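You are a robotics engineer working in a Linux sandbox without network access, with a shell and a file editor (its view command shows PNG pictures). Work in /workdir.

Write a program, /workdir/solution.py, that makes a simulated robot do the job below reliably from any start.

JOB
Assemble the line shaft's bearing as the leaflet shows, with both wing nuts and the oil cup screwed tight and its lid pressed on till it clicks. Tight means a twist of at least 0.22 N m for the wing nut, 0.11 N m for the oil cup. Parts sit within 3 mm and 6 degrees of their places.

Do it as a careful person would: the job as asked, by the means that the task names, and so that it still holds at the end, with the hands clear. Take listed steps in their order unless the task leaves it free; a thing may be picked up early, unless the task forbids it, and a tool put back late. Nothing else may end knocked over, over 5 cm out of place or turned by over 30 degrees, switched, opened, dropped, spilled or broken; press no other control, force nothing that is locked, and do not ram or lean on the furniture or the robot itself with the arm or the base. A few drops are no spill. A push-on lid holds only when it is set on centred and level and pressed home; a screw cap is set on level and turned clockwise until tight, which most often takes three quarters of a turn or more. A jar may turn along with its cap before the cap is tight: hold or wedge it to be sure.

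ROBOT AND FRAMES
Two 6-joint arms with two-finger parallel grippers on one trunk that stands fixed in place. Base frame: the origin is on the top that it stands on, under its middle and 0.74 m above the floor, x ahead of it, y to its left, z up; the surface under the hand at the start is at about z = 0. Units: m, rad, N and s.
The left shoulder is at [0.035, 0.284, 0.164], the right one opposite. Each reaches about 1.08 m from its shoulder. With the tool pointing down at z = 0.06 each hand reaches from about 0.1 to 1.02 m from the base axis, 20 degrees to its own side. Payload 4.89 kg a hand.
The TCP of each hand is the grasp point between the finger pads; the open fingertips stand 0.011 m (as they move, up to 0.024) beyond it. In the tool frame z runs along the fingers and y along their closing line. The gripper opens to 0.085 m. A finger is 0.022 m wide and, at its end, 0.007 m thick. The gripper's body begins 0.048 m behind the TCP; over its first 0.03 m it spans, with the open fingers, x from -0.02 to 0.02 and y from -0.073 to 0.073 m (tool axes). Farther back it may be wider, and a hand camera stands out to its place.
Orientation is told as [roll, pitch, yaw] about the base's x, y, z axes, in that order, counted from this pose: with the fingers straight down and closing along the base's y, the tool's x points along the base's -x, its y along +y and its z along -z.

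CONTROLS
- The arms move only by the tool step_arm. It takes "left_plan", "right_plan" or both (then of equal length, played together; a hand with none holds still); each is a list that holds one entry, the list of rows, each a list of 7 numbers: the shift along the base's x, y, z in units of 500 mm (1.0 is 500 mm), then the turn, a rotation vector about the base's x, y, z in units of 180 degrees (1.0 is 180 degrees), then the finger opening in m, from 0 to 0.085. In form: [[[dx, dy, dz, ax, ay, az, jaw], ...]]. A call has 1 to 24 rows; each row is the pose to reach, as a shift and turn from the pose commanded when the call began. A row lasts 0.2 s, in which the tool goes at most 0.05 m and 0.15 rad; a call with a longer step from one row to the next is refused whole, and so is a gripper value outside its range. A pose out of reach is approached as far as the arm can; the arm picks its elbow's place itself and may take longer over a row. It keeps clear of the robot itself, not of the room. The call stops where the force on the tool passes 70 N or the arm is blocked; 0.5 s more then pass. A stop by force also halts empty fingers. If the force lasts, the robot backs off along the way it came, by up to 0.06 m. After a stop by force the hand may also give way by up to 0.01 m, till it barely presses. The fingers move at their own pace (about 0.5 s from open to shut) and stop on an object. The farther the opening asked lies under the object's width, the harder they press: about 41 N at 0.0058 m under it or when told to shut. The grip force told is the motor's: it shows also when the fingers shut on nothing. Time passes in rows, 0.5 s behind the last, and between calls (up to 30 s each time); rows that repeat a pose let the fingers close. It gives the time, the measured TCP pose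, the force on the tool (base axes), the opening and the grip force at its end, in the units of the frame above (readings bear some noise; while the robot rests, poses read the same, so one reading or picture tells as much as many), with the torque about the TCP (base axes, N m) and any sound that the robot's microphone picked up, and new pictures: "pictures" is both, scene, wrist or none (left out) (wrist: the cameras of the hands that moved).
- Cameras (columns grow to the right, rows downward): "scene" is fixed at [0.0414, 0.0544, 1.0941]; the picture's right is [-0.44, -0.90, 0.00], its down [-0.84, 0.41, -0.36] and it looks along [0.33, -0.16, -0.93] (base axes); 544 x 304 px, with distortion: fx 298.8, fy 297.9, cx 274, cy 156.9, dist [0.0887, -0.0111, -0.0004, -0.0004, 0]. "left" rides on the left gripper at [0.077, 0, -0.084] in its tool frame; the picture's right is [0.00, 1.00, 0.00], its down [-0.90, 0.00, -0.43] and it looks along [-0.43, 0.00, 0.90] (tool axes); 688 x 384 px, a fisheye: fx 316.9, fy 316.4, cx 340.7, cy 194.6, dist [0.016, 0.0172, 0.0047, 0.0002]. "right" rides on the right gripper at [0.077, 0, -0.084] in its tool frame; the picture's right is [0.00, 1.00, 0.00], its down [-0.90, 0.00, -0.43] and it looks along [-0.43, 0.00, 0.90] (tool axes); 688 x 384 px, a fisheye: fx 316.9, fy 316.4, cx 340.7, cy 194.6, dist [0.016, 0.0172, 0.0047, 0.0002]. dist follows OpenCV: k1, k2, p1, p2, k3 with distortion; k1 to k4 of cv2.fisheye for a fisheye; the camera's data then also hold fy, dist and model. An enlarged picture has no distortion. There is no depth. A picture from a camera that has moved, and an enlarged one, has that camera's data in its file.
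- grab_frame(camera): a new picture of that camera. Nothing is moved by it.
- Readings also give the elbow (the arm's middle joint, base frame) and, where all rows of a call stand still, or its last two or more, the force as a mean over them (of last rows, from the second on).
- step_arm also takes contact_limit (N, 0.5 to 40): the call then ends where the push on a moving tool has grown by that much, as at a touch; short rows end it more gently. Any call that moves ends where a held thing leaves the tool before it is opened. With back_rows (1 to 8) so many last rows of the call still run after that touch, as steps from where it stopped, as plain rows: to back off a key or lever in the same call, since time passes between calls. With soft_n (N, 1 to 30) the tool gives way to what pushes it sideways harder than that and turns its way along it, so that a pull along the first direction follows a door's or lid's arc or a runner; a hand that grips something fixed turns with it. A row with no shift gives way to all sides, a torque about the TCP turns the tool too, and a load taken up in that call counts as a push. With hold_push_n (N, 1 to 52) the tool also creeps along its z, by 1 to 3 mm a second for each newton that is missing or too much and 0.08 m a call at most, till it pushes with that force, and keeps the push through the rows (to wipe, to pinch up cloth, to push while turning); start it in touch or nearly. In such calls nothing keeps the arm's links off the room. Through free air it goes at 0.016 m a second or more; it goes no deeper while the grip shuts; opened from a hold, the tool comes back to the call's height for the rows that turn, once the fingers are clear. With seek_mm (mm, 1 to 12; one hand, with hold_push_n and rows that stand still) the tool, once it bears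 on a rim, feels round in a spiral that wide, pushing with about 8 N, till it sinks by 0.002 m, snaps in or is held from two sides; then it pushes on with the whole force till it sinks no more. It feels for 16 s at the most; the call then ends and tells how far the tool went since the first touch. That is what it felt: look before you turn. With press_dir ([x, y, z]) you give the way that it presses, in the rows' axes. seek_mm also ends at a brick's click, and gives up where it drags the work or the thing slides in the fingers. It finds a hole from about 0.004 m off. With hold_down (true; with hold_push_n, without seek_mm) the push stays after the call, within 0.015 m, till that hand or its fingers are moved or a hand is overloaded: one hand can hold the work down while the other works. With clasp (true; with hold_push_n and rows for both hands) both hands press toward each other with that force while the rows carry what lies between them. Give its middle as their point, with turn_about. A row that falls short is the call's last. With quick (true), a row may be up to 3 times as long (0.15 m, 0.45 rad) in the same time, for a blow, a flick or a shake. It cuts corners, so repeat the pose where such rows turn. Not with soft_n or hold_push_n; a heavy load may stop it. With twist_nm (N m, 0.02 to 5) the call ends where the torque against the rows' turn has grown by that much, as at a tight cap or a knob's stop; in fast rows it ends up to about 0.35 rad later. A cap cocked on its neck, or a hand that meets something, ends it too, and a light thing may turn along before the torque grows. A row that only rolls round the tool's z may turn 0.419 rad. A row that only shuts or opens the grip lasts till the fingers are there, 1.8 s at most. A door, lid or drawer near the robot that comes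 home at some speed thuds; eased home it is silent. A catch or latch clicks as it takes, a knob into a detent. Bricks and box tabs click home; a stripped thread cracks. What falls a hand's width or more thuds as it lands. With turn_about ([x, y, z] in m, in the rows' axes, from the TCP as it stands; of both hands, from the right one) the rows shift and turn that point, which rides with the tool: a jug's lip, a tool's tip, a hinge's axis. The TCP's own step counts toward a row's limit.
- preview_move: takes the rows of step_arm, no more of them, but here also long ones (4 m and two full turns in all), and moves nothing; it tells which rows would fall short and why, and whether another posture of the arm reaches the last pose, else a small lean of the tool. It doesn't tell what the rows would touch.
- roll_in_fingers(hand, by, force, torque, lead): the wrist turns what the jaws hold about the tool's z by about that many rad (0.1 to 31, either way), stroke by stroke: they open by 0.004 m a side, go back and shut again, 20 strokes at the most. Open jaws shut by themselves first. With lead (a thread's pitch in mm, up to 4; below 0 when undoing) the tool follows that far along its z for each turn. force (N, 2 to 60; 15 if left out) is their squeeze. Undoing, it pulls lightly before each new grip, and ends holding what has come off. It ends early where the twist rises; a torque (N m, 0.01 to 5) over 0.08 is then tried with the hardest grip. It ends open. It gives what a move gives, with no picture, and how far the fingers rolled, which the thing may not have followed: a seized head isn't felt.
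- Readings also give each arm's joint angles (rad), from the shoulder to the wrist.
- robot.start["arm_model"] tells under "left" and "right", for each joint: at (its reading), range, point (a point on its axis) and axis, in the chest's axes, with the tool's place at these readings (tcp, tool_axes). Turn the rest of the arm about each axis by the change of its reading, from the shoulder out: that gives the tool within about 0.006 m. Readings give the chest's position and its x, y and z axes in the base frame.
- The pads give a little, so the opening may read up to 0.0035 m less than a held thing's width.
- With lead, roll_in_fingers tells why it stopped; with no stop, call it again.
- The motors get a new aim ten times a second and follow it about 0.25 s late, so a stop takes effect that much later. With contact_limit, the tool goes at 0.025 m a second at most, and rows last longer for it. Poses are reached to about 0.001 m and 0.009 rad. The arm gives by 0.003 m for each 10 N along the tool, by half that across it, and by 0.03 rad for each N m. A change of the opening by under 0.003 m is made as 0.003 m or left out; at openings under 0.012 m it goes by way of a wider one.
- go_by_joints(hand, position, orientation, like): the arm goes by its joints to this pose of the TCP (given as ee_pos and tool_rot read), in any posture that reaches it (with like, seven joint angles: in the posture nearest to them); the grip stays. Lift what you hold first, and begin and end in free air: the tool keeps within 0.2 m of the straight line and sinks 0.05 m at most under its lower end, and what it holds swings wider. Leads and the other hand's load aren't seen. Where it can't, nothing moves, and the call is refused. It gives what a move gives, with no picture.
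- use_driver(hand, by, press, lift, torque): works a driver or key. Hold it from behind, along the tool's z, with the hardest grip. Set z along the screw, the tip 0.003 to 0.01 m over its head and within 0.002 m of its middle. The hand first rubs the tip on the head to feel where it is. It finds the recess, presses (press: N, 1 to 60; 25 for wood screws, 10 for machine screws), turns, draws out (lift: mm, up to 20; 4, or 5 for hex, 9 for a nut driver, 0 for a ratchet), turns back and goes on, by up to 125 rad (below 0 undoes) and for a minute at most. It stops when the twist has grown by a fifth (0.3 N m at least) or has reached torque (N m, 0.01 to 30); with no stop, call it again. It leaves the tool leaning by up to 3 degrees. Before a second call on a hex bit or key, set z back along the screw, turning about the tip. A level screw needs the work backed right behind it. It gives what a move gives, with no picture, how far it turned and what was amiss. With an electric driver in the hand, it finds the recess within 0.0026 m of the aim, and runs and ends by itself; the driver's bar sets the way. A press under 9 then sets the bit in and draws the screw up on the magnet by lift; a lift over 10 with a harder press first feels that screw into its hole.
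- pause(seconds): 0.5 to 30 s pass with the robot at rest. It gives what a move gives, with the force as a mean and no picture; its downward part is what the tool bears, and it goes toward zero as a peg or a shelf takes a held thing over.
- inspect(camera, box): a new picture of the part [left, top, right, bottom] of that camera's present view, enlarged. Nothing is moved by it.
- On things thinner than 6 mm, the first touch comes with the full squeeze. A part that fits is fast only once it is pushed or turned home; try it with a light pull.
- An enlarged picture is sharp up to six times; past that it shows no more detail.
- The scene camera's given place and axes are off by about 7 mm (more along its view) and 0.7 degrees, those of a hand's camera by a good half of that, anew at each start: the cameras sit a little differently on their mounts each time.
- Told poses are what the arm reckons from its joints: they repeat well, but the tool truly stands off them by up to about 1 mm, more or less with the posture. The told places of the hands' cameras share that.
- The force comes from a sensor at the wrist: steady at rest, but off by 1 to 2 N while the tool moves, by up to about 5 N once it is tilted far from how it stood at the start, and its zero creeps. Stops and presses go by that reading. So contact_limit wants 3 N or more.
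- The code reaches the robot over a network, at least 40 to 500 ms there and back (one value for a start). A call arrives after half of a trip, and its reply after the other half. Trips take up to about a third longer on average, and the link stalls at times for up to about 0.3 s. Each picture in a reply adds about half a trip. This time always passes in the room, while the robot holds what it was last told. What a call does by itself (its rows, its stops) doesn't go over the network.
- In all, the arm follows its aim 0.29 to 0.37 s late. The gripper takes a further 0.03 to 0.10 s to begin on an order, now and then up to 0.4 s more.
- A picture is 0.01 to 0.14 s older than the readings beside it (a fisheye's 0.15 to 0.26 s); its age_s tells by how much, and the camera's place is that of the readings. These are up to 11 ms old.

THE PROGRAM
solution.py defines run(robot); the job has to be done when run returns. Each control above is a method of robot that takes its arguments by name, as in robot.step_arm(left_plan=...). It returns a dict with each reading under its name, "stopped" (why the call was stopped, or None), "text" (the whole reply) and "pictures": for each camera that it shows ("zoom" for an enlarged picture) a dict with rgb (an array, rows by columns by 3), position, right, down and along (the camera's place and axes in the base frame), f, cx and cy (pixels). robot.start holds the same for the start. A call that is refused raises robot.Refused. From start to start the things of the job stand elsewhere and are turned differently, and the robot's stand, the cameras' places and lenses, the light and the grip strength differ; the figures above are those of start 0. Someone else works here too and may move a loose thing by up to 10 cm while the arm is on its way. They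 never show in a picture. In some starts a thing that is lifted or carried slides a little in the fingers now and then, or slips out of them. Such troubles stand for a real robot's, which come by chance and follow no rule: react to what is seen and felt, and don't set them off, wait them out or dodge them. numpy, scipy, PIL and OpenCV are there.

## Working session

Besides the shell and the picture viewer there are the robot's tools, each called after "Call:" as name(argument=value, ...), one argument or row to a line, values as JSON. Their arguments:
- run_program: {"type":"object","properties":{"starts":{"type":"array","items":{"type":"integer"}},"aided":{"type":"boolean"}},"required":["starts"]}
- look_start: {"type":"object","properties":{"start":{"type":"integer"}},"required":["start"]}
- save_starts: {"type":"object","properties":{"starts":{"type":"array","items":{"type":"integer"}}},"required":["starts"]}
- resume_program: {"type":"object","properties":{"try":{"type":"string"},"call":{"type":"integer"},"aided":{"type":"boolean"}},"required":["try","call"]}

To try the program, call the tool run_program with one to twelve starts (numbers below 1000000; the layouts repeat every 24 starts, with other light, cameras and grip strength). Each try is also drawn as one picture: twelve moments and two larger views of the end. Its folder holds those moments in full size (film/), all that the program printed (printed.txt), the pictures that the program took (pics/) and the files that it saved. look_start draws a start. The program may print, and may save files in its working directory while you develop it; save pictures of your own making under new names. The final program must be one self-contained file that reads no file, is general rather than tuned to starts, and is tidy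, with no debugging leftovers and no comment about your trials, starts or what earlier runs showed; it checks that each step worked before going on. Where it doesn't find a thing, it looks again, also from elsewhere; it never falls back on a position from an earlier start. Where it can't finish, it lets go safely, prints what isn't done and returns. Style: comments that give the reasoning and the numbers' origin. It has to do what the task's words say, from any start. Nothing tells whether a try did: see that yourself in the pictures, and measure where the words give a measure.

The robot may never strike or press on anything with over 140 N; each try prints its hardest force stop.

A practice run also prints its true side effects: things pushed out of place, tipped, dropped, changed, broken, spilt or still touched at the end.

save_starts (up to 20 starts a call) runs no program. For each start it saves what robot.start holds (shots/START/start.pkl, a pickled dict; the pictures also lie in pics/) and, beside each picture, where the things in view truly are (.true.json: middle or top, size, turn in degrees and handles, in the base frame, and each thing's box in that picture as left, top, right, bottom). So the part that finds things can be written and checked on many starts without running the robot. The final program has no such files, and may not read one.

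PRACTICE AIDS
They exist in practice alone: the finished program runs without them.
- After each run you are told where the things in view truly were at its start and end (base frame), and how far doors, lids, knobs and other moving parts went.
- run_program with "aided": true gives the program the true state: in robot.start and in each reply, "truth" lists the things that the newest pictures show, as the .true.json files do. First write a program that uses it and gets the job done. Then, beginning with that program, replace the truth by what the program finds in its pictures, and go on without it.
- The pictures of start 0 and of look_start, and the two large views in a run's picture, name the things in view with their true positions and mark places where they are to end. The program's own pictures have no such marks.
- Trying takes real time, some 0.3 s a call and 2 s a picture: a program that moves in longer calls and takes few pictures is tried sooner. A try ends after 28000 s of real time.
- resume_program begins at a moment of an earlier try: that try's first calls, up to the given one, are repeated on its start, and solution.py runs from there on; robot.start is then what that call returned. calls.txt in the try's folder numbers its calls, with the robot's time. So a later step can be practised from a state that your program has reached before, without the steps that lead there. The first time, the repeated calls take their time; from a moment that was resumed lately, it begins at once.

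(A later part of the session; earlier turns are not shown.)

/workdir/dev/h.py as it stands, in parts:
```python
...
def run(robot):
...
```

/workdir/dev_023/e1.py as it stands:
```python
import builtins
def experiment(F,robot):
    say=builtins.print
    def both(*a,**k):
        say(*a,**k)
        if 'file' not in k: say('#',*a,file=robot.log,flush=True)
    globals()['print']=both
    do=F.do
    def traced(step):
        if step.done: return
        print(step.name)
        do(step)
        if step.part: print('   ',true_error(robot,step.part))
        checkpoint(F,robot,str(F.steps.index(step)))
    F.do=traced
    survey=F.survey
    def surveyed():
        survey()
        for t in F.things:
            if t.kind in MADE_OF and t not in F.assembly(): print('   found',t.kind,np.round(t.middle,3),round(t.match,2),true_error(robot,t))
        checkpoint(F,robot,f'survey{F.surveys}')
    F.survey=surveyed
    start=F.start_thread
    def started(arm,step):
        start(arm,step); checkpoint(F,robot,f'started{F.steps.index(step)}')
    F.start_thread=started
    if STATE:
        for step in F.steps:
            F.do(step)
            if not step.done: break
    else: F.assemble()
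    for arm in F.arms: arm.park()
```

Call:
run_program(
  starts=[96,98,102,104,105,111,114,115],
  aided=true,
)

```text
start 96: the program ran to its end; ended at 3048 s after 1114 calls; force stops 0; side effects: none; picture: runs/025_start96/film.png
truly, at the start (base frame, m): bearing pedestal middle [0.287, 0.049, 0.05], turned -165.0 degrees; half brass middle [0.205, 0.323, 0.013], turned 172.0 degrees; half brass middle [0.362, 0.288, 0.023], turned 81.0 degrees; collared shaft middle [0.342, 0.15, 0.019], turned 103.0 degrees; boxwood spacer middle [0.42, 0.197, 0.013], turned 55.0 degrees; boxwood spacer middle [0.431, 0.323, 0.016], turned -121.0 degrees; iron yoke middle [0.321, -0.396, 0.026], turned -178.0 degrees; wing nut middle [0.318, -0.195, 0.017], turned 79.0 degrees; wing nut middle [0.209, -0.2, 0.007], turned -112.0 degrees; oil cup middle [0.211, -0.274, 0.014], turned 154.0 degrees; oil cup lid middle [0.317, -0.251, 0.022], turned 163.0 degrees; bearing leaflet middle [0.569, 0.021, 0.133], turned -92.0 degrees; right bearing board middle [0.334, -0.271, 0.01], turned -88.0 degrees; left bearing board middle [0.327, 0.291, 0.015], turned -99.0 degrees
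truly, at the end (base frame, m): bearing pedestal middle [0.287, 0.049, 0.05], turned -165.0 degrees; half brass middle [0.167, 0.168, 0.013], turned -160.0 degrees; half brass middle [0.287, 0.049, 0.053], turned 15.0 degrees; collared shaft middle [0.342, 0.15, 0.019], turned 103.0 degrees; boxwood spacer middle [0.42, 0.197, 0.013], turned 55.0 degrees; boxwood spacer middle [0.431, 0.323, 0.016], turned -121.0 degrees; iron yoke middle [0.321, -0.396, 0.026], turned -178.0 degrees; wing nut middle [0.318, -0.195, 0.017], turned 79.0 degrees; wing nut middle [0.209, -0.2, 0.007], turned -112.0 degrees; oil cup middle [0.211, -0.274, 0.014], turned 154.0 degrees; oil cup lid middle [0.317, -0.251, 0.022], turned 163.0 degrees; new carrot seed tin middle [0.42, -0.73, 0.141], turned -74.0 degrees; stone dish middle [0.23, -0.75, 0.146], turned -14.0 degrees; left bearing board middle [0.327, 0.292, 0.015], turned -99.0 degrees; right bearing board middle [0.334, -0.271, 0.01], turned -88.0 degrees
UNDONE ['shaft', 'upper half brass', 'first spacer', 'second spacer', 'yoke', 'first wing nut', 'second wing nut', 'oil cup', 'lid']
peak MB 695 real 4274 sim 3048.0 pictures 328

start 98: the program ran to its end; ended at 1193 s after 525 calls; force stops 0; side effects: none; picture: runs/025_start98/film.png
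truly, at the start (base frame, m): bearing pedestal middle [0.319, 0.077, 0.05], turned 98.0 degrees; half brass middle [0.281, 0.422, 0.024], turned 115.0 degrees; half brass middle [0.369, 0.357, 0.023], turned 91.0 degrees; collared shaft middle [0.461, 0.41, 0.018], turned 3.0 degrees; boxwood spacer middle [0.435, 0.205, 0.006], turned 83.0 degrees; boxwood spacer middle [0.217, 0.245, 0.006], turned -153.0 degrees; iron yoke middle [0.257, -0.149, 0.03], turned 155.0 degrees; wing nut middle [0.36, -0.207, 0.017], turned 72.0 degrees; wing nut middle [0.215, -0.256, 0.01], turned 37.0 degrees; oil cup middle [0.501, -0.302, 0.015], turned 132.0 degrees; oil cup lid middle [0.339, -0.272, 0.022], turned 138.0 degrees; bearing leaflet middle [0.57, 0.103, 0.133], turned -89.0 degrees; right bearing board middle [0.331, -0.195, 0.01], turned -94.0 degrees; lantern leaflet middle [0.941, 0.32, 0.133], turned 90.0 degrees; left bearing board middle [0.334, 0.355, 0.015], turned -89.0 degrees
truly, at the end (base frame, m): bearing pedestal middle [0.319, 0.077, 0.05], turned 98.0 degrees; half brass middle [0.319, 0.077, 0.053], turned 98.0 degrees; half brass middle [0.319, 0.077, 0.078], turned 98.0 degrees; collared shaft middle [0.319, 0.077, 0.065], turned 98.0 degrees; boxwood spacer middle [0.31, 0.136, 0.072], turned -82.0 degrees; boxwood spacer middle [0.327, 0.017, 0.072], turned -52.0 degrees; iron yoke middle [0.319, 0.077, 0.097], turned -82.0 degrees; wing nut middle [0.36, -0.207, 0.017], turned 72.0 degrees; wing nut middle [0.433, -0.009, 0.013], turned 135.0 degrees; oil cup middle [0.501, -0.302, 0.015], turned 132.0 degrees; oil cup lid middle [0.339, -0.272, 0.022], turned 138.0 degrees; new carrot seed tin middle [0.42, -0.68, 0.141], turned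 -74.0 degrees; stone dish middle [0.23, -0.7, 0.146], turned -14.0 degrees; left bearing board middle [0.334, 0.355, 0.015], turned -89.0 degrees; right bearing board middle [0.331, -0.195, 0.01], turned -94.0 degrees
truly, parts that move: cabbage seed drawer slides from 0 (shut) to 195 (open) mm: 0 at the start, 0 to 0 on the way, 0 at the end
UNDONE ['first wing nut', 'second wing nut', 'oil cup', 'lid']
peak MB 572 real 1576 sim 1192.8 pictures 128

start 102: the program ran to its end; ended at 4602 s after 1775 calls; force stops 0; side effects: none; picture: runs/025_start102/film.png
truly, at the start (base frame, m): bearing pedestal middle [0.285, -0.039, 0.05], turned -177.0 degrees; half brass middle [0.246, 0.37, 0.013], turned 106.0 degrees; half brass middle [0.376, 0.247, 0.023], turned 91.0 degrees; collared shaft middle [0.382, 0.183, 0.029], turned -89.0 degrees; boxwood spacer middle [0.345, 0.316, 0.016], turned -169.0 degrees; boxwood spacer middle [0.249, 0.158, 0.016], turned 35.0 degrees; iron yoke middle [0.278, -0.389, 0.03], turned -173.0 degrees; wing nut middle [0.298, -0.21, 0.017], turned 136.0 degrees; wing nut middle [0.414, -0.437, 0.007], turned 15.0 degrees; oil cup middle [0.289, -0.272, 0.025], turned -174.0 degrees; oil cup lid middle [0.427, -0.318, 0.022], turned 6.0 degrees; bearing leaflet middle [0.571, 0.018, 0.133], turned -86.0 degrees; right bearing board middle [0.331, -0.303, 0.01], turned -90.0 degrees; new carrot seed tin middle [0.42, -0.78, 0.141], turned -74.0 degrees; left bearing board middle [0.341, 0.244, 0.015], turned -89.0 degrees
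truly, at the end (base frame, m): bearing pedestal middle [0.286, -0.037, 0.05], turned -177.0 degrees; half brass middle [0.286, -0.037, 0.053], turned -177.0 degrees; half brass middle [0.287, -0.038, 0.078], turned -177.0 degrees; collared shaft middle [0.286, -0.038, 0.065], turned -177.0 degrees; boxwood spacer middle [0.347, -0.034, 0.072], turned 93.0 degrees; boxwood spacer middle [0.227, -0.04, 0.072], turned -52.0 degrees; iron yoke middle [0.287, -0.037, 0.097], turned -177.0 degrees; wing nut middle [0.226, -0.04, 0.102], turned 43.0 degrees; wing nut middle [0.346, -0.034, 0.102], turned 55.0 degrees; oil cup middle [0.287, -0.037, 0.134], turned -72.0 degrees; oil cup lid middle [0.427, -0.318, 0.022], turned 6.0 degrees; new carrot seed tin middle [0.42, -0.78, 0.141], turned -74.0 degrees; stone dish middle [0.23, -0.8, 0.146], turned -14.0 degrees; right bearing board middle [0.331, -0.303, 0.01], turned -90.0 degrees; left bearing board middle [0.341, 0.241, 0.015], turned -88.0 degrees
truly, parts that move: cabbage seed drawer slides from 0 (shut) to 195 (open) mm: 0 at the start, 0 to 0 on the way, 0 at the end
UNDONE ['oil cup', 'lid']
peak MB 693 real 5457 sim 4601.8 pictures 412

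start 104: the program ran to its end; ended at 2254 s after 1113 calls; force stops 0; side effects: none; picture: runs/025_start104/film.png
truly, at the start (base frame, m): bearing pedestal middle [0.261, -0.081, 0.05], turned 163.0 degrees; half brass middle [0.399, 0.35, 0.018], turned 43.0 degrees; half brass middle [0.365, 0.237, 0.023], turned 90.0 degrees; boxwood spacer middle [0.304, 0.126, 0.016], turned 98.0 degrees; iron yoke middle [0.286, -0.301, 0.03], turned -87.0 degrees; wing nut middle [0.355, -0.27, 0.017], turned 138.0 degrees; wing nut middle [0.218, -0.237, 0.009], turned -147.0 degrees; oil cup middle [0.418, -0.411, 0.025], turned -57.0 degrees; oil cup lid middle [0.224, -0.296, 0.015], turned 119.0 degrees; bearing leaflet middle [0.563, -0.1, 0.133], turned -90.0 degrees; new carrot seed tin middle [0.42, -0.78, 0.141], turned -74.0 degrees; lantern leaflet middle [0.941, 0.22, 0.133], turned 90.0 degrees; right bearing board middle [0.336, -0.309, 0.01], turned -87.0 degrees; left bearing board middle [0.33, 0.235, 0.015], turned -90.0 degrees
truly, at the end (base frame, m): bearing pedestal middle [0.261, -0.08, 0.05], turned 163.0 degrees; half brass middle [0.261, -0.08, 0.053], turned 163.0 degrees; half brass middle [0.261, -0.081, 0.078], turned 163.0 degrees; collared shaft middle [0.261, -0.081, 0.065], turned -17.0 degrees; boxwood spacer middle [0.203, -0.062, 0.072], turned -66.0 degrees; boxwood spacer middle [0.318, -0.097, 0.072], turned 56.0 degrees; iron yoke middle [0.261, -0.08, 0.097], turned -17.0 degrees; wing nut middle [0.318, -0.097, 0.102], turned 4.0 degrees; wing nut middle [0.203, -0.062, 0.102], turned 39.0 degrees; oil cup middle [0.261, -0.08, 0.13], turned -130.0 degrees; oil cup lid middle [0.261, -0.08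, 0.155], turned 150.0 degrees; new carrot seed tin middle [0.42, -0.78, 0.141], turned -74.0 degrees; stone dish middle [0.23, -0.8, 0.146], turned -14.0 degrees; right bearing board middle [0.336, -0.309, 0.01], turned -87.0 degrees; left bearing board middle [0.33, 0.235, 0.015], turned -90.0 degrees
truly, parts that move: cabbage seed drawer slides from 0 (shut) to 195 (open) mm: 0 at the start, 0 to 0 on the way, 0 at the end; tomato seed drawer slides from 0 (shut) to 195 (open) mm: 0 at the start, 0 to 0 on the way, 0 at the end
UNDONE []
peak MB 582 real 2965 sim 2253.5 pictures 187

start 105: the program ran to its end; ended at 2295 s after 987 calls; force stops 0; side effects: none; picture: runs/025_start105/film.png
truly, at the start (base frame, m): bearing pedestal middle [0.295, 0.047, 0.05], turned -1.0 degrees; half brass middle [0.218, 0.448, 0.013], turned -26.0 degrees; half brass middle [0.365, 0.335, 0.023], turned 89.0 degrees; collared shaft middle [0.396, 0.441, 0.023], turned -170.0 degrees; boxwood spacer middle [0.299, 0.467, 0.006], turned -151.0 degrees; boxwood spacer middle [0.286, 0.275, 0.016], turned -78.0 degrees; iron yoke middle [0.238, -0.175, 0.03], turned -109.0 degrees; wing nut middle [0.451, -0.292, 0.01], turned -172.0 degrees; wing nut middle [0.343, -0.127, 0.017], turned -58.0 degrees; oil cup middle [0.461, -0.161, 0.015], turned 49.0 degrees; oil cup lid middle [0.408, -0.12, 0.022], turned -101.0 degrees; bearing leaflet middle [0.593, 0.15, 0.133], turned -96.0 degrees; right bearing board middle [0.334, -0.208, 0.01], turned -86.0 degrees
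truly, at the end (base frame, m): bearing pedestal middle [0.295, 0.047, 0.05], turned -1.0 degrees; half brass middle [0.295, 0.047, 0.053], turned -1.0 degrees; half brass middle [0.295, 0.047, 0.078], turned -1.0 degrees; collared shaft middle [0.295, 0.046, 0.065], turned -1.0 degrees; boxwood spacer middle [0.236, 0.048, 0.072], turned 43.0 degrees; boxwood spacer middle [0.374, 0.085, 0.036], turned -47.0 degrees; iron yoke middle [0.238, -0.175, 0.03], turned -109.0 degrees; wing nut middle [0.451, -0.292, 0.01], turned -172.0 degrees; wing nut middle [0.343, -0.127, 0.017], turned -58.0 degrees; oil cup middle [0.461, -0.161, 0.015], turned 49.0 degrees; oil cup lid middle [0.408, -0.12, 0.022], turned -101.0 degrees; new carrot seed tin middle [0.42, -0.68, 0.141], turned -74.0 degrees; stone dish middle [0.23, -0.7, 0.146], turned -14.0 degrees; left bearing board middle [0.329, 0.335, 0.015], turned -90.0 degrees; right bearing board middle [0.334, -0.208, 0.01], turned -86.0 degrees
truly, parts that move: cabbage seed drawer slides from 0 (shut) to 195 (open) mm: 0 at the start, 0 to 0 on the way, 0 at the end; tomato seed drawer slides from 0 (shut) to 195 (open) mm: 0 at the start, 0 to 0 on the way, 0 at the end
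UNDONE ['second spacer', 'yoke', 'first wing nut', 'second wing nut', 'oil cup', 'lid']
peak MB 580 real 2873 sim 2295.2 pictures 278

start 111: the program ran to its end; ended at 4380 s after 1630 calls; force stops 0; side effects: none; picture: runs/025_start111/film.png
truly, at the start (base frame, m): bearing pedestal middle [0.287, 0.064, 0.05], turned -31.0 degrees; half brass middle [0.275, 0.459, 0.018], turned -127.0 degrees; half brass middle [0.363, 0.342, 0.023], turned 93.0 degrees; collared shaft middle [0.371, 0.278, 0.029], turned -87.0 degrees; boxwood spacer middle [0.236, 0.322, 0.016], turned 6.0 degrees; boxwood spacer middle [0.226, 0.231, 0.012], turned -178.0 degrees; iron yoke middle [0.251, -0.289, 0.03], turned 160.0 degrees; wing nut middle [0.423, -0.336, 0.01], turned -87.0 degrees; wing nut middle [0.295, -0.189, 0.017], turned -175.0 degrees; oil cup middle [0.456, -0.213, 0.015], turned -56.0 degrees; oil cup lid middle [0.221, -0.176, 0.015], turned 35.0 degrees; bearing leaflet middle [0.562, 0.002, 0.133], turned -89.0 degrees; right bearing board middle [0.331, -0.216, 0.01], turned -96.0 degrees; left bearing board middle [0.328, 0.338, 0.015], turned -87.0 degrees
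truly, at the end (base frame, m): bearing pedestal middle [0.368, 0.066, 0.05], turned -27.0 degrees; half brass middle [0.368, 0.066, 0.053], turned -27.0 degrees; half brass middle [0.368, 0.066, 0.078], turned 153.0 degrees; collared shaft middle [0.368, 0.067, 0.065], turned 153.0 degrees; boxwood spacer middle [0.314, 0.094, 0.072], turned -28.0 degrees; boxwood spacer middle [0.421, 0.039, 0.072], turned 152.0 degrees; iron yoke middle [0.368, 0.066, 0.097], turned 153.0 degrees; wing nut middle [0.421, 0.039, 0.102], turned 62.0 degrees; wing nut middle [0.314, 0.093, 0.102], turned 61.0 degrees; oil cup middle [0.368, 0.066, 0.134], turned 112.0 degrees; oil cup lid middle [0.221, -0.176, 0.015], turned 35.0 degrees; new carrot seed tin middle [0.42, -0.68, 0.141], turned -74.0 degrees; stone dish middle [0.23, -0.7, 0.146], turned -14.0 degrees; left bearing board middle [0.328, 0.338, 0.015], turned -87.0 degrees; right bearing board middle [0.331, -0.216, 0.01], turned -96.0 degrees
truly, parts that move: cabbage seed drawer slides from 0 (shut) to 195 (open) mm: 0 at the start, 0 to 0 on the way, 0 at the end
UNDONE ['oil cup', 'lid']
peak MB 700 real 5142 sim 4379.6 pictures 378

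start 114: the program ran to its end; ended at 2198 s after 971 calls; force stops 0; side effects: none; picture: runs/025_start114/film.png
truly, at the start (base frame, m): bearing pedestal middle [0.295, 0.068, 0.05], turned 39.0 degrees; half brass middle [0.213, 0.452, 0.013], turned 159.0 degrees; half brass middle [0.364, 0.344, 0.023], turned 90.0 degrees; collared shaft middle [0.369, 0.281, 0.029], turned -90.0 degrees; boxwood spacer middle [0.278, 0.251, 0.016], turned -33.0 degrees; boxwood spacer middle [0.234, 0.283, 0.016], turned -72.0 degrees; iron yoke middle [0.231, -0.156, 0.028], turned -174.0 degrees; wing nut middle [0.403, -0.095, 0.01], turned -28.0 degrees; wing nut middle [0.371, -0.348, 0.009], turned -106.0 degrees; oil cup middle [0.344, -0.201, 0.025], turned -174.0 degrees; oil cup lid middle [0.284, -0.327, 0.022], turned 54.0 degrees; bearing leaflet middle [0.602, 0.041, 0.133], turned -97.0 degrees; right bearing board middle [0.336, -0.222, 0.01], turned -87.0 degrees; left bearing board middle [0.329, 0.342, 0.015], turned -90.0 degrees; lantern leaflet middle [0.941, 0.32, 0.133], turned 90.0 degrees
truly, at the end (base frame, m): bearing pedestal middle [0.295, 0.069, 0.05], turned 39.0 degrees; half brass middle [0.295, 0.069, 0.078], turned -141.0 degrees; half brass middle [0.295, 0.069, 0.053], turned 39.0 degrees; collared shaft middle [0.295, 0.069, 0.065], turned -141.0 degrees; boxwood spacer middle [0.249, 0.031, 0.072], turned 53.0 degrees; boxwood spacer middle [0.342, 0.106, 0.072], turned -82.0 degrees; iron yoke middle [0.295, 0.069, 0.097], turned -141.0 degrees; wing nut middle [0.248, 0.031, 0.102], turned -141.0 degrees; wing nut middle [0.341, 0.106, 0.102], turned 66.0 degrees; oil cup middle [0.439, 0.005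, 0.014], turned -149.0 degrees; oil cup lid middle [0.284, -0.327, 0.022], turned 54.0 degrees; new carrot seed tin middle [0.42, -0.68, 0.141], turned -74.0 degrees; stone dish middle [0.23, -0.7, 0.146], turned -14.0 degrees; left bearing board middle [0.329, 0.343, 0.015], turned -90.0 degrees; right bearing board middle [0.336, -0.222, 0.01], turned -87.0 degrees
truly, parts that move: cabbage seed drawer slides from 0 (shut) to 195 (open) mm: 0 at the start, 0 to 0 on the way, 0 at the end; tomato seed drawer slides from 0 (shut) to 195 (open) mm: 0 at the start, 0 to 0 on the way, 0 at the end
UNDONE ['oil cup', 'lid']
peak MB 572 real 2635 sim 2197.7 pictures 167

start 115: the program ran to its end; ended at 1314 s after 631 calls; force stops 0; side effects: none; picture: runs/025_start115/film.png
truly, at the start (base frame, m): bearing pedestal middle [0.261, 0.013, 0.05], turned -65.0 degrees; half brass middle [0.21, 0.414, 0.013], turned -3.0 degrees; half brass middle [0.365, 0.287, 0.023], turned 90.0 degrees; collared shaft middle [0.37, 0.224, 0.029], turned -90.0 degrees; boxwood spacer middle [0.213, 0.195, 0.006], turned -41.0 degrees; boxwood spacer middle [0.215, 0.266, 0.006], turned -124.0 degrees; iron yoke middle [0.32, -0.329, 0.03], turned 171.0 degrees; wing nut middle [0.366, -0.182, 0.017], turned 29.0 degrees; wing nut middle [0.422, -0.418, 0.007], turned -2.0 degrees; oil cup middle [0.52, -0.224, 0.015], turned -151.0 degrees; oil cup lid middle [0.351, -0.257, 0.022], turned 156.0 degrees; bearing leaflet middle [0.605, 0.013, 0.133], turned -84.0 degrees; left bearing board middle [0.33, 0.285, 0.015], turned -90.0 degrees; right bearing board middle [0.344, -0.282, 0.01], turned -92.0 degrees
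truly, at the end (base frame, m): bearing pedestal middle [0.261, 0.013, 0.05], turned -65.0 degrees; half brass middle [0.261, 0.013, 0.053], turned 115.0 degrees; half brass middle [0.361, 0.321, 0.036], turned 79.0 degrees; collared shaft middle [0.261, 0.013, 0.065], turned -65.0 degrees; boxwood spacer middle [0.213, 0.195, 0.006], turned -41.0 degrees; boxwood spacer middle [0.215, 0.266, 0.006], turned -124.0 degrees; iron yoke middle [0.32, -0.329, 0.03], turned 171.0 degrees; wing nut middle [0.366, -0.182, 0.017], turned 29.0 degrees; wing nut middle [0.422, -0.418, 0.007], turned -2.0 degrees; oil cup middle [0.52, -0.224, 0.015], turned -151.0 degrees; oil cup lid middle [0.351, -0.257, 0.022], turned 156.0 degrees; new carrot seed tin middle [0.42, -0.73, 0.141], turned -74.0 degrees; stone dish middle [0.23, -0.75, 0.146], turned -14.0 degrees; right bearing board middle [0.344, -0.282, 0.01], turned -92.0 degrees; left bearing board middle [0.33, 0.285, 0.015], turned -90.0 degrees
UNDONE ['upper half brass', 'first spacer', 'second spacer', 'yoke', 'first wing nut', 'second wing nut', 'oil cup', 'lid']
peak MB 575 real 1604 sim 1313.7 pictures 141
```

```bash
cd /workdir
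cat > tmp/st.sh <<'E'
#!/bin/bash
# story of a run: notes only, with the call number before each
awk '/^[0-9]/ {n=$1; next} /^#/ {sub(/^# */,""); if ($1=="checkpoint"||$1=="gauge"||$1=="lower"||$1=="tighten") next; gsub(/true-est/,"te"); gsub(/  +/," "); print n, $0}' /workdir/runs/$1/log.txt | cut -c1-${2:-150}
E
chmod +x tmp/st.sh; for s in 96 98; do echo "=== $s"; tmp/st.sh 025_start$s | tail -n +11 | head -90; done
```

```text
=== 96
48 found shaft [0.343 0.151 0.016] 0.42 te [-0.8 -1.4 3. ] tilt 155 yaw 103.0
55 examine brass 0.74 [0.2055 0.3225 0.0122] 1.0 te [-0.5 0.5 0.8] tilt 0 yaw 172.0
55 plan ('left', 2.97, 0.052, 0.003, None)
67 INJECT drop brass [0.297 0.062 0.162] in pedestal frame [0.013 0.01 0.162]
78 examine brass 0.73 [0.297 0.0619 0.0782] 7.0 te [-130. 106.1 -65.2] tilt 180 yaw -160.0
121 found brass [0.363 0.289 0.024] 0.54 te [-0.8 -0.9 -0.5] tilt 180 yaw 81.0
121 found brass [0.168 0.168 0.011] 0.51 te [-1.2 -0. 1.8] tilt 180 yaw -160.0
128 examine brass 0.76 [0.3629 0.2879 0.0227] 180.0 te [-0.9 0.1 0.3] tilt 180 yaw 81.0
128 plan ('left', 1.63, 0.038, 0.003, (0.052, array([0.27, 0.19, 0.19])))
185 inspect 0.84 0.8 [0.4, 0.1, 6.0] te [0.3 0.1 0.1] tilt 0 yaw 15.0
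185 ==== shaft
196 examine shaft 0.44 [0.3429 0.1511 0.0166] 88.0 te [-0.9 -1.1 2.4] tilt 154 yaw 103.0
196 shaft: the shaft is not where it was
241 found shaft [ 0.477 -0.071 0.053] 0.38 te [-135.2 220.9 -34.3] tilt 154 yaw 103.0
247 examine shaft 0.38 [ 0.4772 -0.0709 0.0533] 88.0 te [-135.2 220.9 -34.3] tilt 154 yaw 103.0
247 shaft: the shaft is not where it was
322 shaft: no shaft is found
392 shaft: no shaft is found
451 found shaft [-0.072 0.346 0.023] 0.4 te [ 414.2 -196. -4. ] tilt 154 yaw 103.0
457 examine shaft 0.4 [-0.0722 0.346 0.023 ] 76.0 te [ 414.2 -196. -4. ] tilt 154 yaw 103.0
457 shaft: the shaft is not where it was
530 shaft: no shaft is found
600 shaft: no shaft is found
674 shaft: no shaft is found
749 shaft: no shaft is found
819 shaft: no shaft is found
894 shaft: no shaft is found
969 shaft: no shaft is found
1039 found shaft [-0.078 0.298 0.027] 0.35 te [ 419.6 -148.4 -7.9] tilt 154 yaw 103.0
1046 examine shaft 0.35 [-0.0776 0.2984 0.0269] 95.0 te [ 419.6 -148.4 -7.9] tilt 154 yaw 103.0
1046 shaft: the shaft is not where it was
1105 found shaft [-0.064 -0.331 0.036] 0.42 te [406. 480.8 -16.6] tilt 154 yaw 103.0
1113 examine shaft 0.42 [-0.064 -0.3308 0.0356] 67.0 te [406. 480.8 -16.6] tilt 154 yaw 103.0
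1113 shaft: the shaft is not where it was
1114 UNDONE ['shaft', 'upper half brass', 'first spacer', 'second spacer', 'yoke', 'first wing nut', 'second wing nut', 'oil cup', 'lid']
1114 peak MB 695
1114 real 4274 sim 3048.0 pictures 328
=== 98
48 found shaft [0.46 0.41 0.019] 0.45 te [ 0.6 -0.4 -1. ] tilt 27 yaw 3.0
55 examine brass 0.8 [0.2802 0.4227 0.0244] 3.0 te [ 0.8 -0.7 -0.4] tilt 4 yaw 115.0
55 plan ('left', 2.42, 0.052, 0.003, None)
85 inspect 0.8 0.8 [0.0, 0.2, 14.4] te [ 1.4 -0.8 -0.8] tilt 0 yaw 98.0
85 ==== shaft
95 examine shaft 0.71 [0.4606 0.4109 0.0183] 90.0 te [ 0.4 -0.9 -0.3] tilt 27 yaw 3.0
95 plan ('left', 1.21, 0.025, 0.006, None)
127 inspect 0.72 0.76 [0.3, -0.1, 9.9] te [ 0.4 -1.1 -0.5] tilt 30 yaw 98.0
127 ==== upper half brass
136 examine brass 0.79 [0.3679 0.3576 0.0233] 180.0 te [ 1.1 -0.6 -0.3] tilt 180 yaw 91.0
136 plan ('left', 1.93, 0.038, 0.003, None)
147 INJECT drop brass [0.369 0.18 0.138] in pedestal frame [ 0.093 -0.065 0.137]
149 upper half brass: the brass has slipped out
158 examine brass 0.8 [0.3693 0.1797 0.0316] 180.0 te [ 70.7 6.3 -15.6] tilt 45 yaw 98.0
158 upper half brass: the brass is not where it was
201 found brass [0.439 0.187 0.016] 0.55 te [ 1.3 -1.1 -0.3] tilt 45 yaw 98.0
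208 examine brass 0.78 [0.439 0.1869 0.0166] 45.0 te [ 1. -0.9 -0.6] tilt 45 yaw 98.0
208 plan ('left', 0.86, 0.052, 0.003, (0.038, array([0.45, 0.21, 0.13])))
251 INJECT drop brass [0.318 0.077 0.1 ] in pedestal frame [0. 0. 0.1]
253 upper half brass: the brass has slipped out
263 examine brass 0.81 [0.3183 0.0781 0.0795] 180.0 te [ 0.7 -1.1 -1.5] tilt 180 yaw 98.0
269 inspect 0.82 0.78 [0.2, 0.4, 6.6] te [ 0.8 -1. -0.9] tilt 180 yaw 98.0
269 ==== first spacer
278 examine spacer 0.78 [0.217 0.2461 0.007 ] 1.0 te [ 0. -1.1 -1. ] tilt 0 yaw -153.0
278 plan ('left', 1.53, 0.026, 0.006, None)
310 inspect 0.81 0.72 [0.4, 0.8, 13.5] te [ 1. -1.5 -1.8] tilt 0 yaw -51.0
310 ==== second spacer
319 examine spacer 0.48 [0.4664 0.2741 0.0152] 66.0 te [-31.4 -69.1 -9.2] tilt 0 yaw 84.0
319 second spacer: the spacer is not where it was
364 found spacer [0.433 0.206 0.008] 0.8 te [ 1.6 -0.9 -2.4] tilt 0 yaw 84.0
371 examine spacer 0.8 [0.4343 0.2061 0.0069] 1.0 te [ 0.7 -1.1 -0.9] tilt 0 yaw 84.0
371 plan ('left', 0.95, 0.026, 0.006, None)
387 INJECT drop spacer [0.31 0.137 0.113] in pedestal frame [ 0.06 -0.001 0.112]
389 second spacer: the spacer has slipped out
399 examine spacer 0.82 [0.3099 0.1368 0.0741] 0.0 te [ 0.1 -0.8 -2.1] tilt 0 yaw -82.0
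407 inspect 0.81 0.75 [0.4, -0.1, 12.8] te [-0.4 -0.6 -0.5] tilt 0 yaw -82.0
407 ==== yoke
416 examine yoke 0.81 [ 0.2564 -0.1484 0.0287] 0.0 te [ 0.6 -0.6 1.3] tilt 0 yaw 155.0
416 plan ('right', 0.41, 0.027, 0.006, None)
434 INJECT drop yoke [0.319 0.078 0.127] in pedestal frame [ 0.001 -0. 0.126]
436 yoke: the yoke has slipped out
447 examine yoke 0.83 [0.3188 0.078 0.0971] 0.0 te [ 0.2 -1. -0.1] tilt 0 yaw -82.0
453 inspect 0.82 0.72 [0.9, -0.3, 1.3] te [ 0.5 -1.3 -0. ] tilt 0 yaw -82.0
453 ==== first wing nut
463 examine nut 0.77 [ 0.2151 -0.2555 0.0099] 92.0 te [-0.1 -0.5 0.1] tilt 92 yaw 37.0
463 plan None
477 first wing nut: the nut lay where it could not be taken for mounting
486 examine nut 0.78 [ 0.2836 -0.2208 0.0172] 112.0 te [ 0.4 -0.2 -0.2] tilt 112 yaw 34.0
486 plan ('right', 1.57, 0.044, 0.003, (0.018, array([ 0.44, -0.01, 0.13])))
518 first wing nut: no free way for the right arm
518 first wing nut: no free way for the right arm
518 first wing nut: no free way for the right arm
518 first wing nut: no free way for the right arm
518 first wing nut: no free way for the right arm
518 first wing nut: no free way for the right arm
518 first wing nut: no free way for the right arm
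518 first wing nut: no free way for the right arm
518 first wing nut: no free way for the right arm
518 first wing nut: no free way for the right arm
518 first wing nut: no free way for the right arm
518 first wing nut: no free way for the right arm
518 first wing nut: no free way for the right arm
525 UNDONE ['first wing nut', 'second wing nut', 'oil cup', 'lid']
525 peak MB 572
525 real 1576 sim 1192.8 pictures 128
```

```bash
cd /workdir; for s in 102 105; do echo "=== $s"; tmp/st.sh 025_start$s 130 | tail -n +11 | grep -v "plan (\|====" | uniq -f1 -c | sed 's/^ *1 //' | head -130; done
```

```text
=== 102
48 found nut [0.257 0.386 0.021] 0.38 te [ 41.4 -595.8 -3.9] tilt 113 yaw 136.0
55 examine brass 0.77 [0.2468 0.3696 0.0132] 0.0 te [-0.8 0.4 -0.2] tilt 0 yaw 106.0
55 plan None
76 examine brass 0.72 [0.2497 0.3639 0.0121] 1.0 te [0.3 0.1 0.9] tilt 0 yaw 103.0
92 INJECT drop brass [ 0.285 -0.038 0.078] in pedestal frame [-0. 0.001 0.078]
105 examine brass 0.78 [ 0.2853 -0.039 0.0538] 1.0 te [-0.3 1. -0.8] tilt 0 yaw -177.0
111 inspect 0.83 0.82 [0.4, 0.4, 9.3] te [-0.3 0.8 -0.8] tilt 0 yaw -177.0
121 examine shaft 0.67 [0.3836 0.1793 0.0298] 90.0 te [-0.6 0.7 -0.8] tilt 3 yaw -88.0
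124 confirm shaft 0.6
151 inspect 0.7 0.73 [0.1, 0.2, 2.9] te [-0.6 -0.1 -0.3] tilt 6 yaw -177.0
160 examine brass 0.77 [0.3765 0.2439 0.0228] 179.0 te [-0.5 0.1 0.2] tilt 180 yaw 92.0
190 inspect 0.76 0.74 [0.5, 0.6, 9.0] te [-0.2 -0.7 -0.8] tilt 180 yaw -177.0
199 examine spacer 0.85 [0.3454 0.3126 0.0178] 0.0 te [-1.4 0.4 -1.8] tilt 0 yaw -168.0
212 INJECT drop spacer [ 0.236 -0.032 0.158] in pedestal frame [-0.049 0.009 0.158]
214 first spacer: the spacer has slipped out
224 examine spacer 0.86 [ 0.2361 -0.0322 0.104 ] 0.0 te [ 14.9 187.2 -88. ] tilt 0 yaw 36.0
224 first spacer: the spacer is not where it was
268 found spacer [0.251 0.155 0.018] 0.7 te [ 0.2 0.3 -1.7] tilt 0 yaw 36.0
268 found spacer [0.148 0.295 0.013] 0.61 te [-0.1 0.9 -0.7] tilt 90 yaw 48.0
275 examine spacer 0.8 [0.2514 0.1546 0.017 ] 1.0 te [-0.4 0.4 -1. ] tilt 0 yaw 36.0
287 INJECT drop spacer [ 0.243 -0.001 0.141] in pedestal frame [-0.04 0.04 0.14]
289 first spacer: the spacer has slipped out
299 examine spacer 0.8 [ 0.2435 -0.0013 0.0246] 0.0 te [ 5.5 79.3 -18.6] tilt 0 yaw 72.0
299 first spacer: the spacer is not where it was
345 found spacer [0.249 0.078 0.006] 0.77 te [-0. -0.3 -0.2] tilt 0 yaw 72.0
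345 found spacer [0.148 0.295 0.012] 0.61 te [ 0.2 0.9 -0.2] tilt 90 yaw 48.0
352 examine spacer 0.79 [0.2499 0.0777 0.0068] 1.0 te [-0.9 0.3 -0.8] tilt 0 yaw 72.0
384 inspect 0.8 0.69 [0.3, 0.7, 7.7] te [-0.7 -0.8 -1.6] tilt 0 yaw -52.0
393 examine spacer 0.8 [0.1491 0.2953 0.0131] 90.0 te [-1.1 0.7 -1.1] tilt 90 yaw 48.0
406 INJECT drop spacer [0.348 0.045 0.143] in pedestal frame [0.066 0.08 0.142]
408 second spacer: the spacer has slipped out
417 examine spacer 0.79 [0.3475 0.0448 0.0091] 33.0 te [ 84.5 -23.8 2.9] tilt 90 yaw -163.0
417 second spacer: the spacer is not where it was
462 found spacer [0.432 0.02 0.013] 0.64 te [-0.2 0.9 -0.9] tilt 90 yaw -163.0
469 examine spacer 0.72 [0.4321 0.0208 0.0134] 90.0 te [-0.1 0.2 -1.4] tilt 90 yaw -163.0
502 inspect 0.77 0.72 [0.5, -0.1, 68.6] te [ 0.1 -0.4 -0.7] tilt 180 yaw 93.0
513 examine yoke 0.73 [ 0.2776 -0.39 0.0284] 0.0 te [0.4 1. 1.6] tilt 0 yaw -173.0
547 inspect 0.8 0.68 [0.8, -0.9, 6.7] te [-0.1 1. 1. ] tilt 0 yaw -177.0
556 examine nut 0.75 [ 0.2976 -0.2105 0.0166] 113.0 te [0.4 0.5 0.4] tilt 113 yaw 136.0
739 inspect 0.73 0.72 [0.6, 0.5, 24.5] te [-0.1 -0.6 -1.3] tilt 0 yaw 43.0
749 examine nut 0.73 [ 0.414 -0.4382 0.0068] 113.0 te [-0. 1.2 0.2] tilt 112 yaw 15.0
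788 INJECT drop nut [ 0.345 -0.035 0.119] in pedestal frame [0.06 0. 0.119]
790 second wing nut: the left arm was stopped: left the tool
791 second wing nut: the nut has slipped out
801 examine nut 0.68 [0.3813 0.074 0.0088] 0.0 te [ -35.3 -109. 102.2] tilt 0 yaw 61.0
801 second wing nut: the nut is not where it was
844 found nut [ 0.346 -0.035 0.112] 0.57 te [ 0.3 0.1 -0.7] tilt 0 yaw 61.0
850 examine nut 0.7 [ 0.3459 -0.0349 0.1114] 1.0 te [ 0.1 -0.1 -0.4] tilt 0 yaw 61.0
992 inspect 0.73 0.72 [0.2, 0.1, 33.2] te [ 0.2 0. -0.5] tilt 0 yaw 55.0
1002 examine cup 0.79 [ 0.2892 -0.2729 0.0248] 92.0 te [-0.2 0.9 0.2] tilt 92 yaw -175.0
1012 oil cup: the cup has slipped out
1022 examine cup 0.79 [ 0.2753 -0.2795 0.0242] 91.0 te [0.7 0.5 0.8] tilt 91 yaw -71.0
1061 INJECT drop cup [ 0.286 -0.038 0.14 ] in pedestal frame [0.001 0. 0.14 ]
1063 oil cup: the left arm was stopped: left the tool
1064 oil cup: the cup has slipped out
1074 examine cup 0.67 [0.3083 0.0468 0.0163] 8.0 te [-21.3 -83.8 117.7] tilt 0 yaw -72.0
1074 oil cup: the cup is not where it was
      3 1147 oil cup: no cup is found
1338 found cup [0.126 0.085 0.023] 0.44 te [ 161.4 -122.3 110.5] tilt 0 yaw -72.0
1345 examine cup 0.44 [0.1256 0.0853 0.0235] 110.0 te [ 161.4 -122.3 110.5] tilt 0 yaw -72.0
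1345 oil cup: the cup is not where it was
1418 oil cup: no cup is found
1488 found cup [-0.008 0.715 0.026] 0.46 te [ 294.9 -751.6 108.3] tilt 0 yaw -72.0
1495 examine cup 0.46 [-0.0079 0.7146 0.0257] 127.0 te [ 294.9 -751.6 108.3] tilt 0 yaw -72.0
1495 oil cup: the cup is not where it was
1569 oil cup: no cup is found
1616 found cup [0.119 0.075 0.007] 0.54 te [ 168.1 -112.1 126.8] tilt 0 yaw -72.0
1623 examine cup 0.54 [0.1189 0.0751 0.0072] 121.0 te [ 168.1 -112.1 126.8] tilt 0 yaw -72.0
1623 oil cup: the cup is not where it was
1692 found cup [0.064 0.716 0.023] 0.47 te [ 223.3 -753. 110.7] tilt 0 yaw -72.0
1699 examine cup 0.47 [0.0637 0.716 0.0233] 132.0 te [ 223.3 -753. 110.7] tilt 0 yaw -72.0
1699 oil cup: the cup is not where it was
1773 oil cup: no cup is found
1775 UNDONE ['oil cup', 'lid']
1775 peak MB 693
1775 real 5457 sim 4601.8 pictures 412
=== 105
48 found nut [ 0.452 -0.292 0.008] 0.53 te [-1.4 -0.4 1.6] tilt 93 yaw -172.0
55 examine brass 0.75 [0.2178 0.4484 0.0123] 1.0 te [ 0.2 -0.4 0.7] tilt 0 yaw -26.0
86 inspect 0.81 0.79 [0.4, -0.2, 2.5] te [ 0. -1.2 0.1] tilt 0 yaw -1.0
95 examine shaft 0.66 [0.3962 0.4423 0.0235] 81.0 te [-0.2 -1.3 -0.5] tilt 9 yaw -170.0
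107 INJECT drop shaft [0.416 0.361 0.084] in pedestal frame [0.114 0.316 0.084]
109 shaft: the shaft has slipped out
118 examine shaft 0.65 [0.4156 0.3614 0.0385] 83.0 te [ 81.4 -34.4 -20.5] tilt 153 yaw -15.0
118 shaft: the shaft is not where it was
161 found shaft [0.497 0.329 0.017] 0.54 te [-0.4 -1.6 1.4] tilt 153 yaw -15.0
168 examine shaft 0.67 [0.4968 0.3282 0.0173] 90.0 te [ 0.2 -1.2 0.7] tilt 153 yaw -15.0
180 INJECT drop shaft [0.361 0.093 0.153] in pedestal frame [0.065 0.047 0.152]
182 shaft: the shaft has slipped out
191 examine shaft 0.69 [0.3614 0.0928 0.1105] 90.0 te [ 97.6 68.2 -92.5] tilt 153 yaw 31.0
191 shaft: the shaft is not where it was
236 found shaft [0.46 0.162 0.018] 0.52 te [-1. -0.8 -0.5] tilt 153 yaw 31.0
243 examine shaft 0.61 [0.4593 0.1616 0.0172] 90.0 te [-0.3 -0.6 0.8] tilt 153 yaw 31.0
274 inspect 0.7 0.66 [0.7, 0.1, 5.4] te [-0.1 -0.9 0. ] tilt 154 yaw -1.0
283 examine brass 0.75 [0.363 0.3353 0.0227] 179.0 te [ 0. -1.3 0.3] tilt 180 yaw 89.0
297 INJECT drop brass [0.33 0.1 0.142] in pedestal frame [0.034 0.054 0.141]
299 upper half brass: the brass has slipped out
308 examine brass 0.77 [0.3304 0.1002 0.0875] 180.0 te [-35.4 -53.2 -34.5] tilt 0 yaw -1.0
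308 upper half brass: the brass is not where it was
353 found brass [0.387 0.189 0.011] 0.54 te [-0.5 -1.4 2.2] tilt 180 yaw -16.0
360 examine brass 0.81 [0.3874 0.189 0.0122] 180.0 te [-0.4 -1. 0.8] tilt 180 yaw -16.0
370 upper half brass: the brass has slipped out
380 examine brass 0.8 [0.3827 0.1856 0.0124] 180.0 te [ 0.3 -0.6 0.6] tilt 180 yaw -14.0
410 inspect 0.78 0.74 [0.6, 0.5, 5.3] te [-0.4 -1.5 -0.7] tilt 180 yaw -1.0
419 examine spacer 0.79 [0.2992 0.4678 0.007 ] 0.0 te [-0.2 -0.8 -1. ] tilt 0 yaw -151.0
450 inspect 0.76 0.69 [0.2, 0.6, 13.0] te [ 1.2 -0.7 -1.4] tilt 0 yaw 43.0
459 examine spacer 0.85 [0.2866 0.278 0.0173] 0.0 te [-0.6 -1. -1.3] tilt 0 yaw -78.0
470 second spacer: the fingers did not shut on the spacer as they should
480 examine spacer 0.86 [0.2866 0.2779 0.0175] 0.0 te [23.4 66.1 -1.5] tilt 0 yaw -49.0
480 second spacer: the spacer is not where it was
523 found spacer [0.31 0.345 0.018] 0.73 te [-0.1 -0.5 -1.6] tilt 0 yaw -49.0
530 examine spacer 0.84 [0.3101 0.3448 0.0172] 1.0 te [-0.1 -0.8 -1.2] tilt 0 yaw -49.0
541 INJECT drop spacer [0.359 0.06 0.12 ] in pedestal frame [0.064 0.014 0.12 ]
543 second spacer: the spacer has slipped out
552 examine spacer 0.85 [0.3591 0.0594 0.104 ] 0.0 te [ 14.9 25.6 -68. ] tilt 45 yaw -47.0
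552 second spacer: the spacer is not where it was
597 found spacer [ 0.168 -0.548 0.014] 0.36 te [ 68. 595.9 57.8] tilt 0 yaw 43.0
603 examine spacer 0.61 [ 0.123 -0.5265 -0.0173] 66.0 te [113. 574.5 89.3] tilt 0 yaw 43.0
603 plan None
603 second spacer: the spacer lay where it could not be taken for mounting
613 examine spacer 0.61 [ 0.123 -0.5265 -0.0173] 66.0 te [113. 574.5 89.3] tilt 0 yaw 43.0
613 second spacer: the spacer is not where it was
659 found spacer [ 0.389 -0.552 0.009] 0.51 te [-152.7 599.9 62.8] tilt 0 yaw 43.0
665 examine spacer 0.54 [ 0.4031 -0.5584 -0.006 ] 60.0 te [-167.1 606.4 78. ] tilt 0 yaw 43.0
665 plan None
665 second spacer: the spacer lay where it could not be taken for mounting
674 examine spacer 0.54 [ 0.4031 -0.5584 -0.006 ] 60.0 te [-167.1 606.4 78. ] tilt 0 yaw 43.0
674 second spacer: the spacer is not where it was
718 found spacer [ 0.568 -0.049 -0.01 ] 0.86 te [-193.7 133.9 46. ] tilt 45 yaw -47.0
726 examine spacer 0.86 [ 0.5677 -0.0489 -0.01 ] 71.0 te [-193.7 133.9 46. ] tilt 45 yaw -47.0
726 second spacer: the spacer is not where it was
773 found spacer [0.505 0.314 0.016] 0.42 te [-131.4 -229. 19.8] tilt 45 yaw -47.0
780 examine spacer 0.42 [0.5054 0.314 0.0162] 74.0 te [-131.4 -229. 19.8] tilt 45 yaw -47.0
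780 second spacer: the spacer is not where it was
825 found spacer [ 0.392 -0.55 0.015] 0.5 te [-156.3 597.9 57.4] tilt 0 yaw 43.0
831 examine spacer 0.5 [ 0.3923 -0.5499 0.0146] 69.0 te [-156.3 597.9 57.4] tilt 0 yaw 43.0
831 second spacer: the spacer is not where it was
875 found spacer [ 0.488 -0.015 -0.004] 0.57 te [-114.1 100.4 40.4] tilt 45 yaw -47.0
881 examine spacer 0.57 [ 0.4881 -0.0154 -0.0044] 67.0 te [-114.1 100.4 40.4] tilt 45 yaw -47.0
881 second spacer: the spacer is not where it was
928 found spacer [ 0.155 -0.558 -0.003] 0.43 te [ 80.9 605.9 74.6] tilt 0 yaw 43.0
934 examine spacer 0.43 [ 0.1551 -0.5579 -0.0026] 54.0 te [ 80.9 605.9 74.6] tilt 0 yaw 43.0
934 second spacer: the spacer is not where it was
980 found spacer [ 0.361 -0.553 0.008] 0.49 te [-124.9 600.5 64.3] tilt 0 yaw 43.0
986 examine spacer 0.49 [ 0.3609 -0.5525 0.0077] 68.0 te [-124.9 600.5 64.3] tilt 0 yaw 43.0
986 second spacer: the spacer is not where it was
987 UNDONE ['second spacer', 'yoke', 'first wing nut', 'second wing nut', 'oil cup', 'lid']
987 peak MB 580
987 real 2873 sim 2295.2 pictures 278
```

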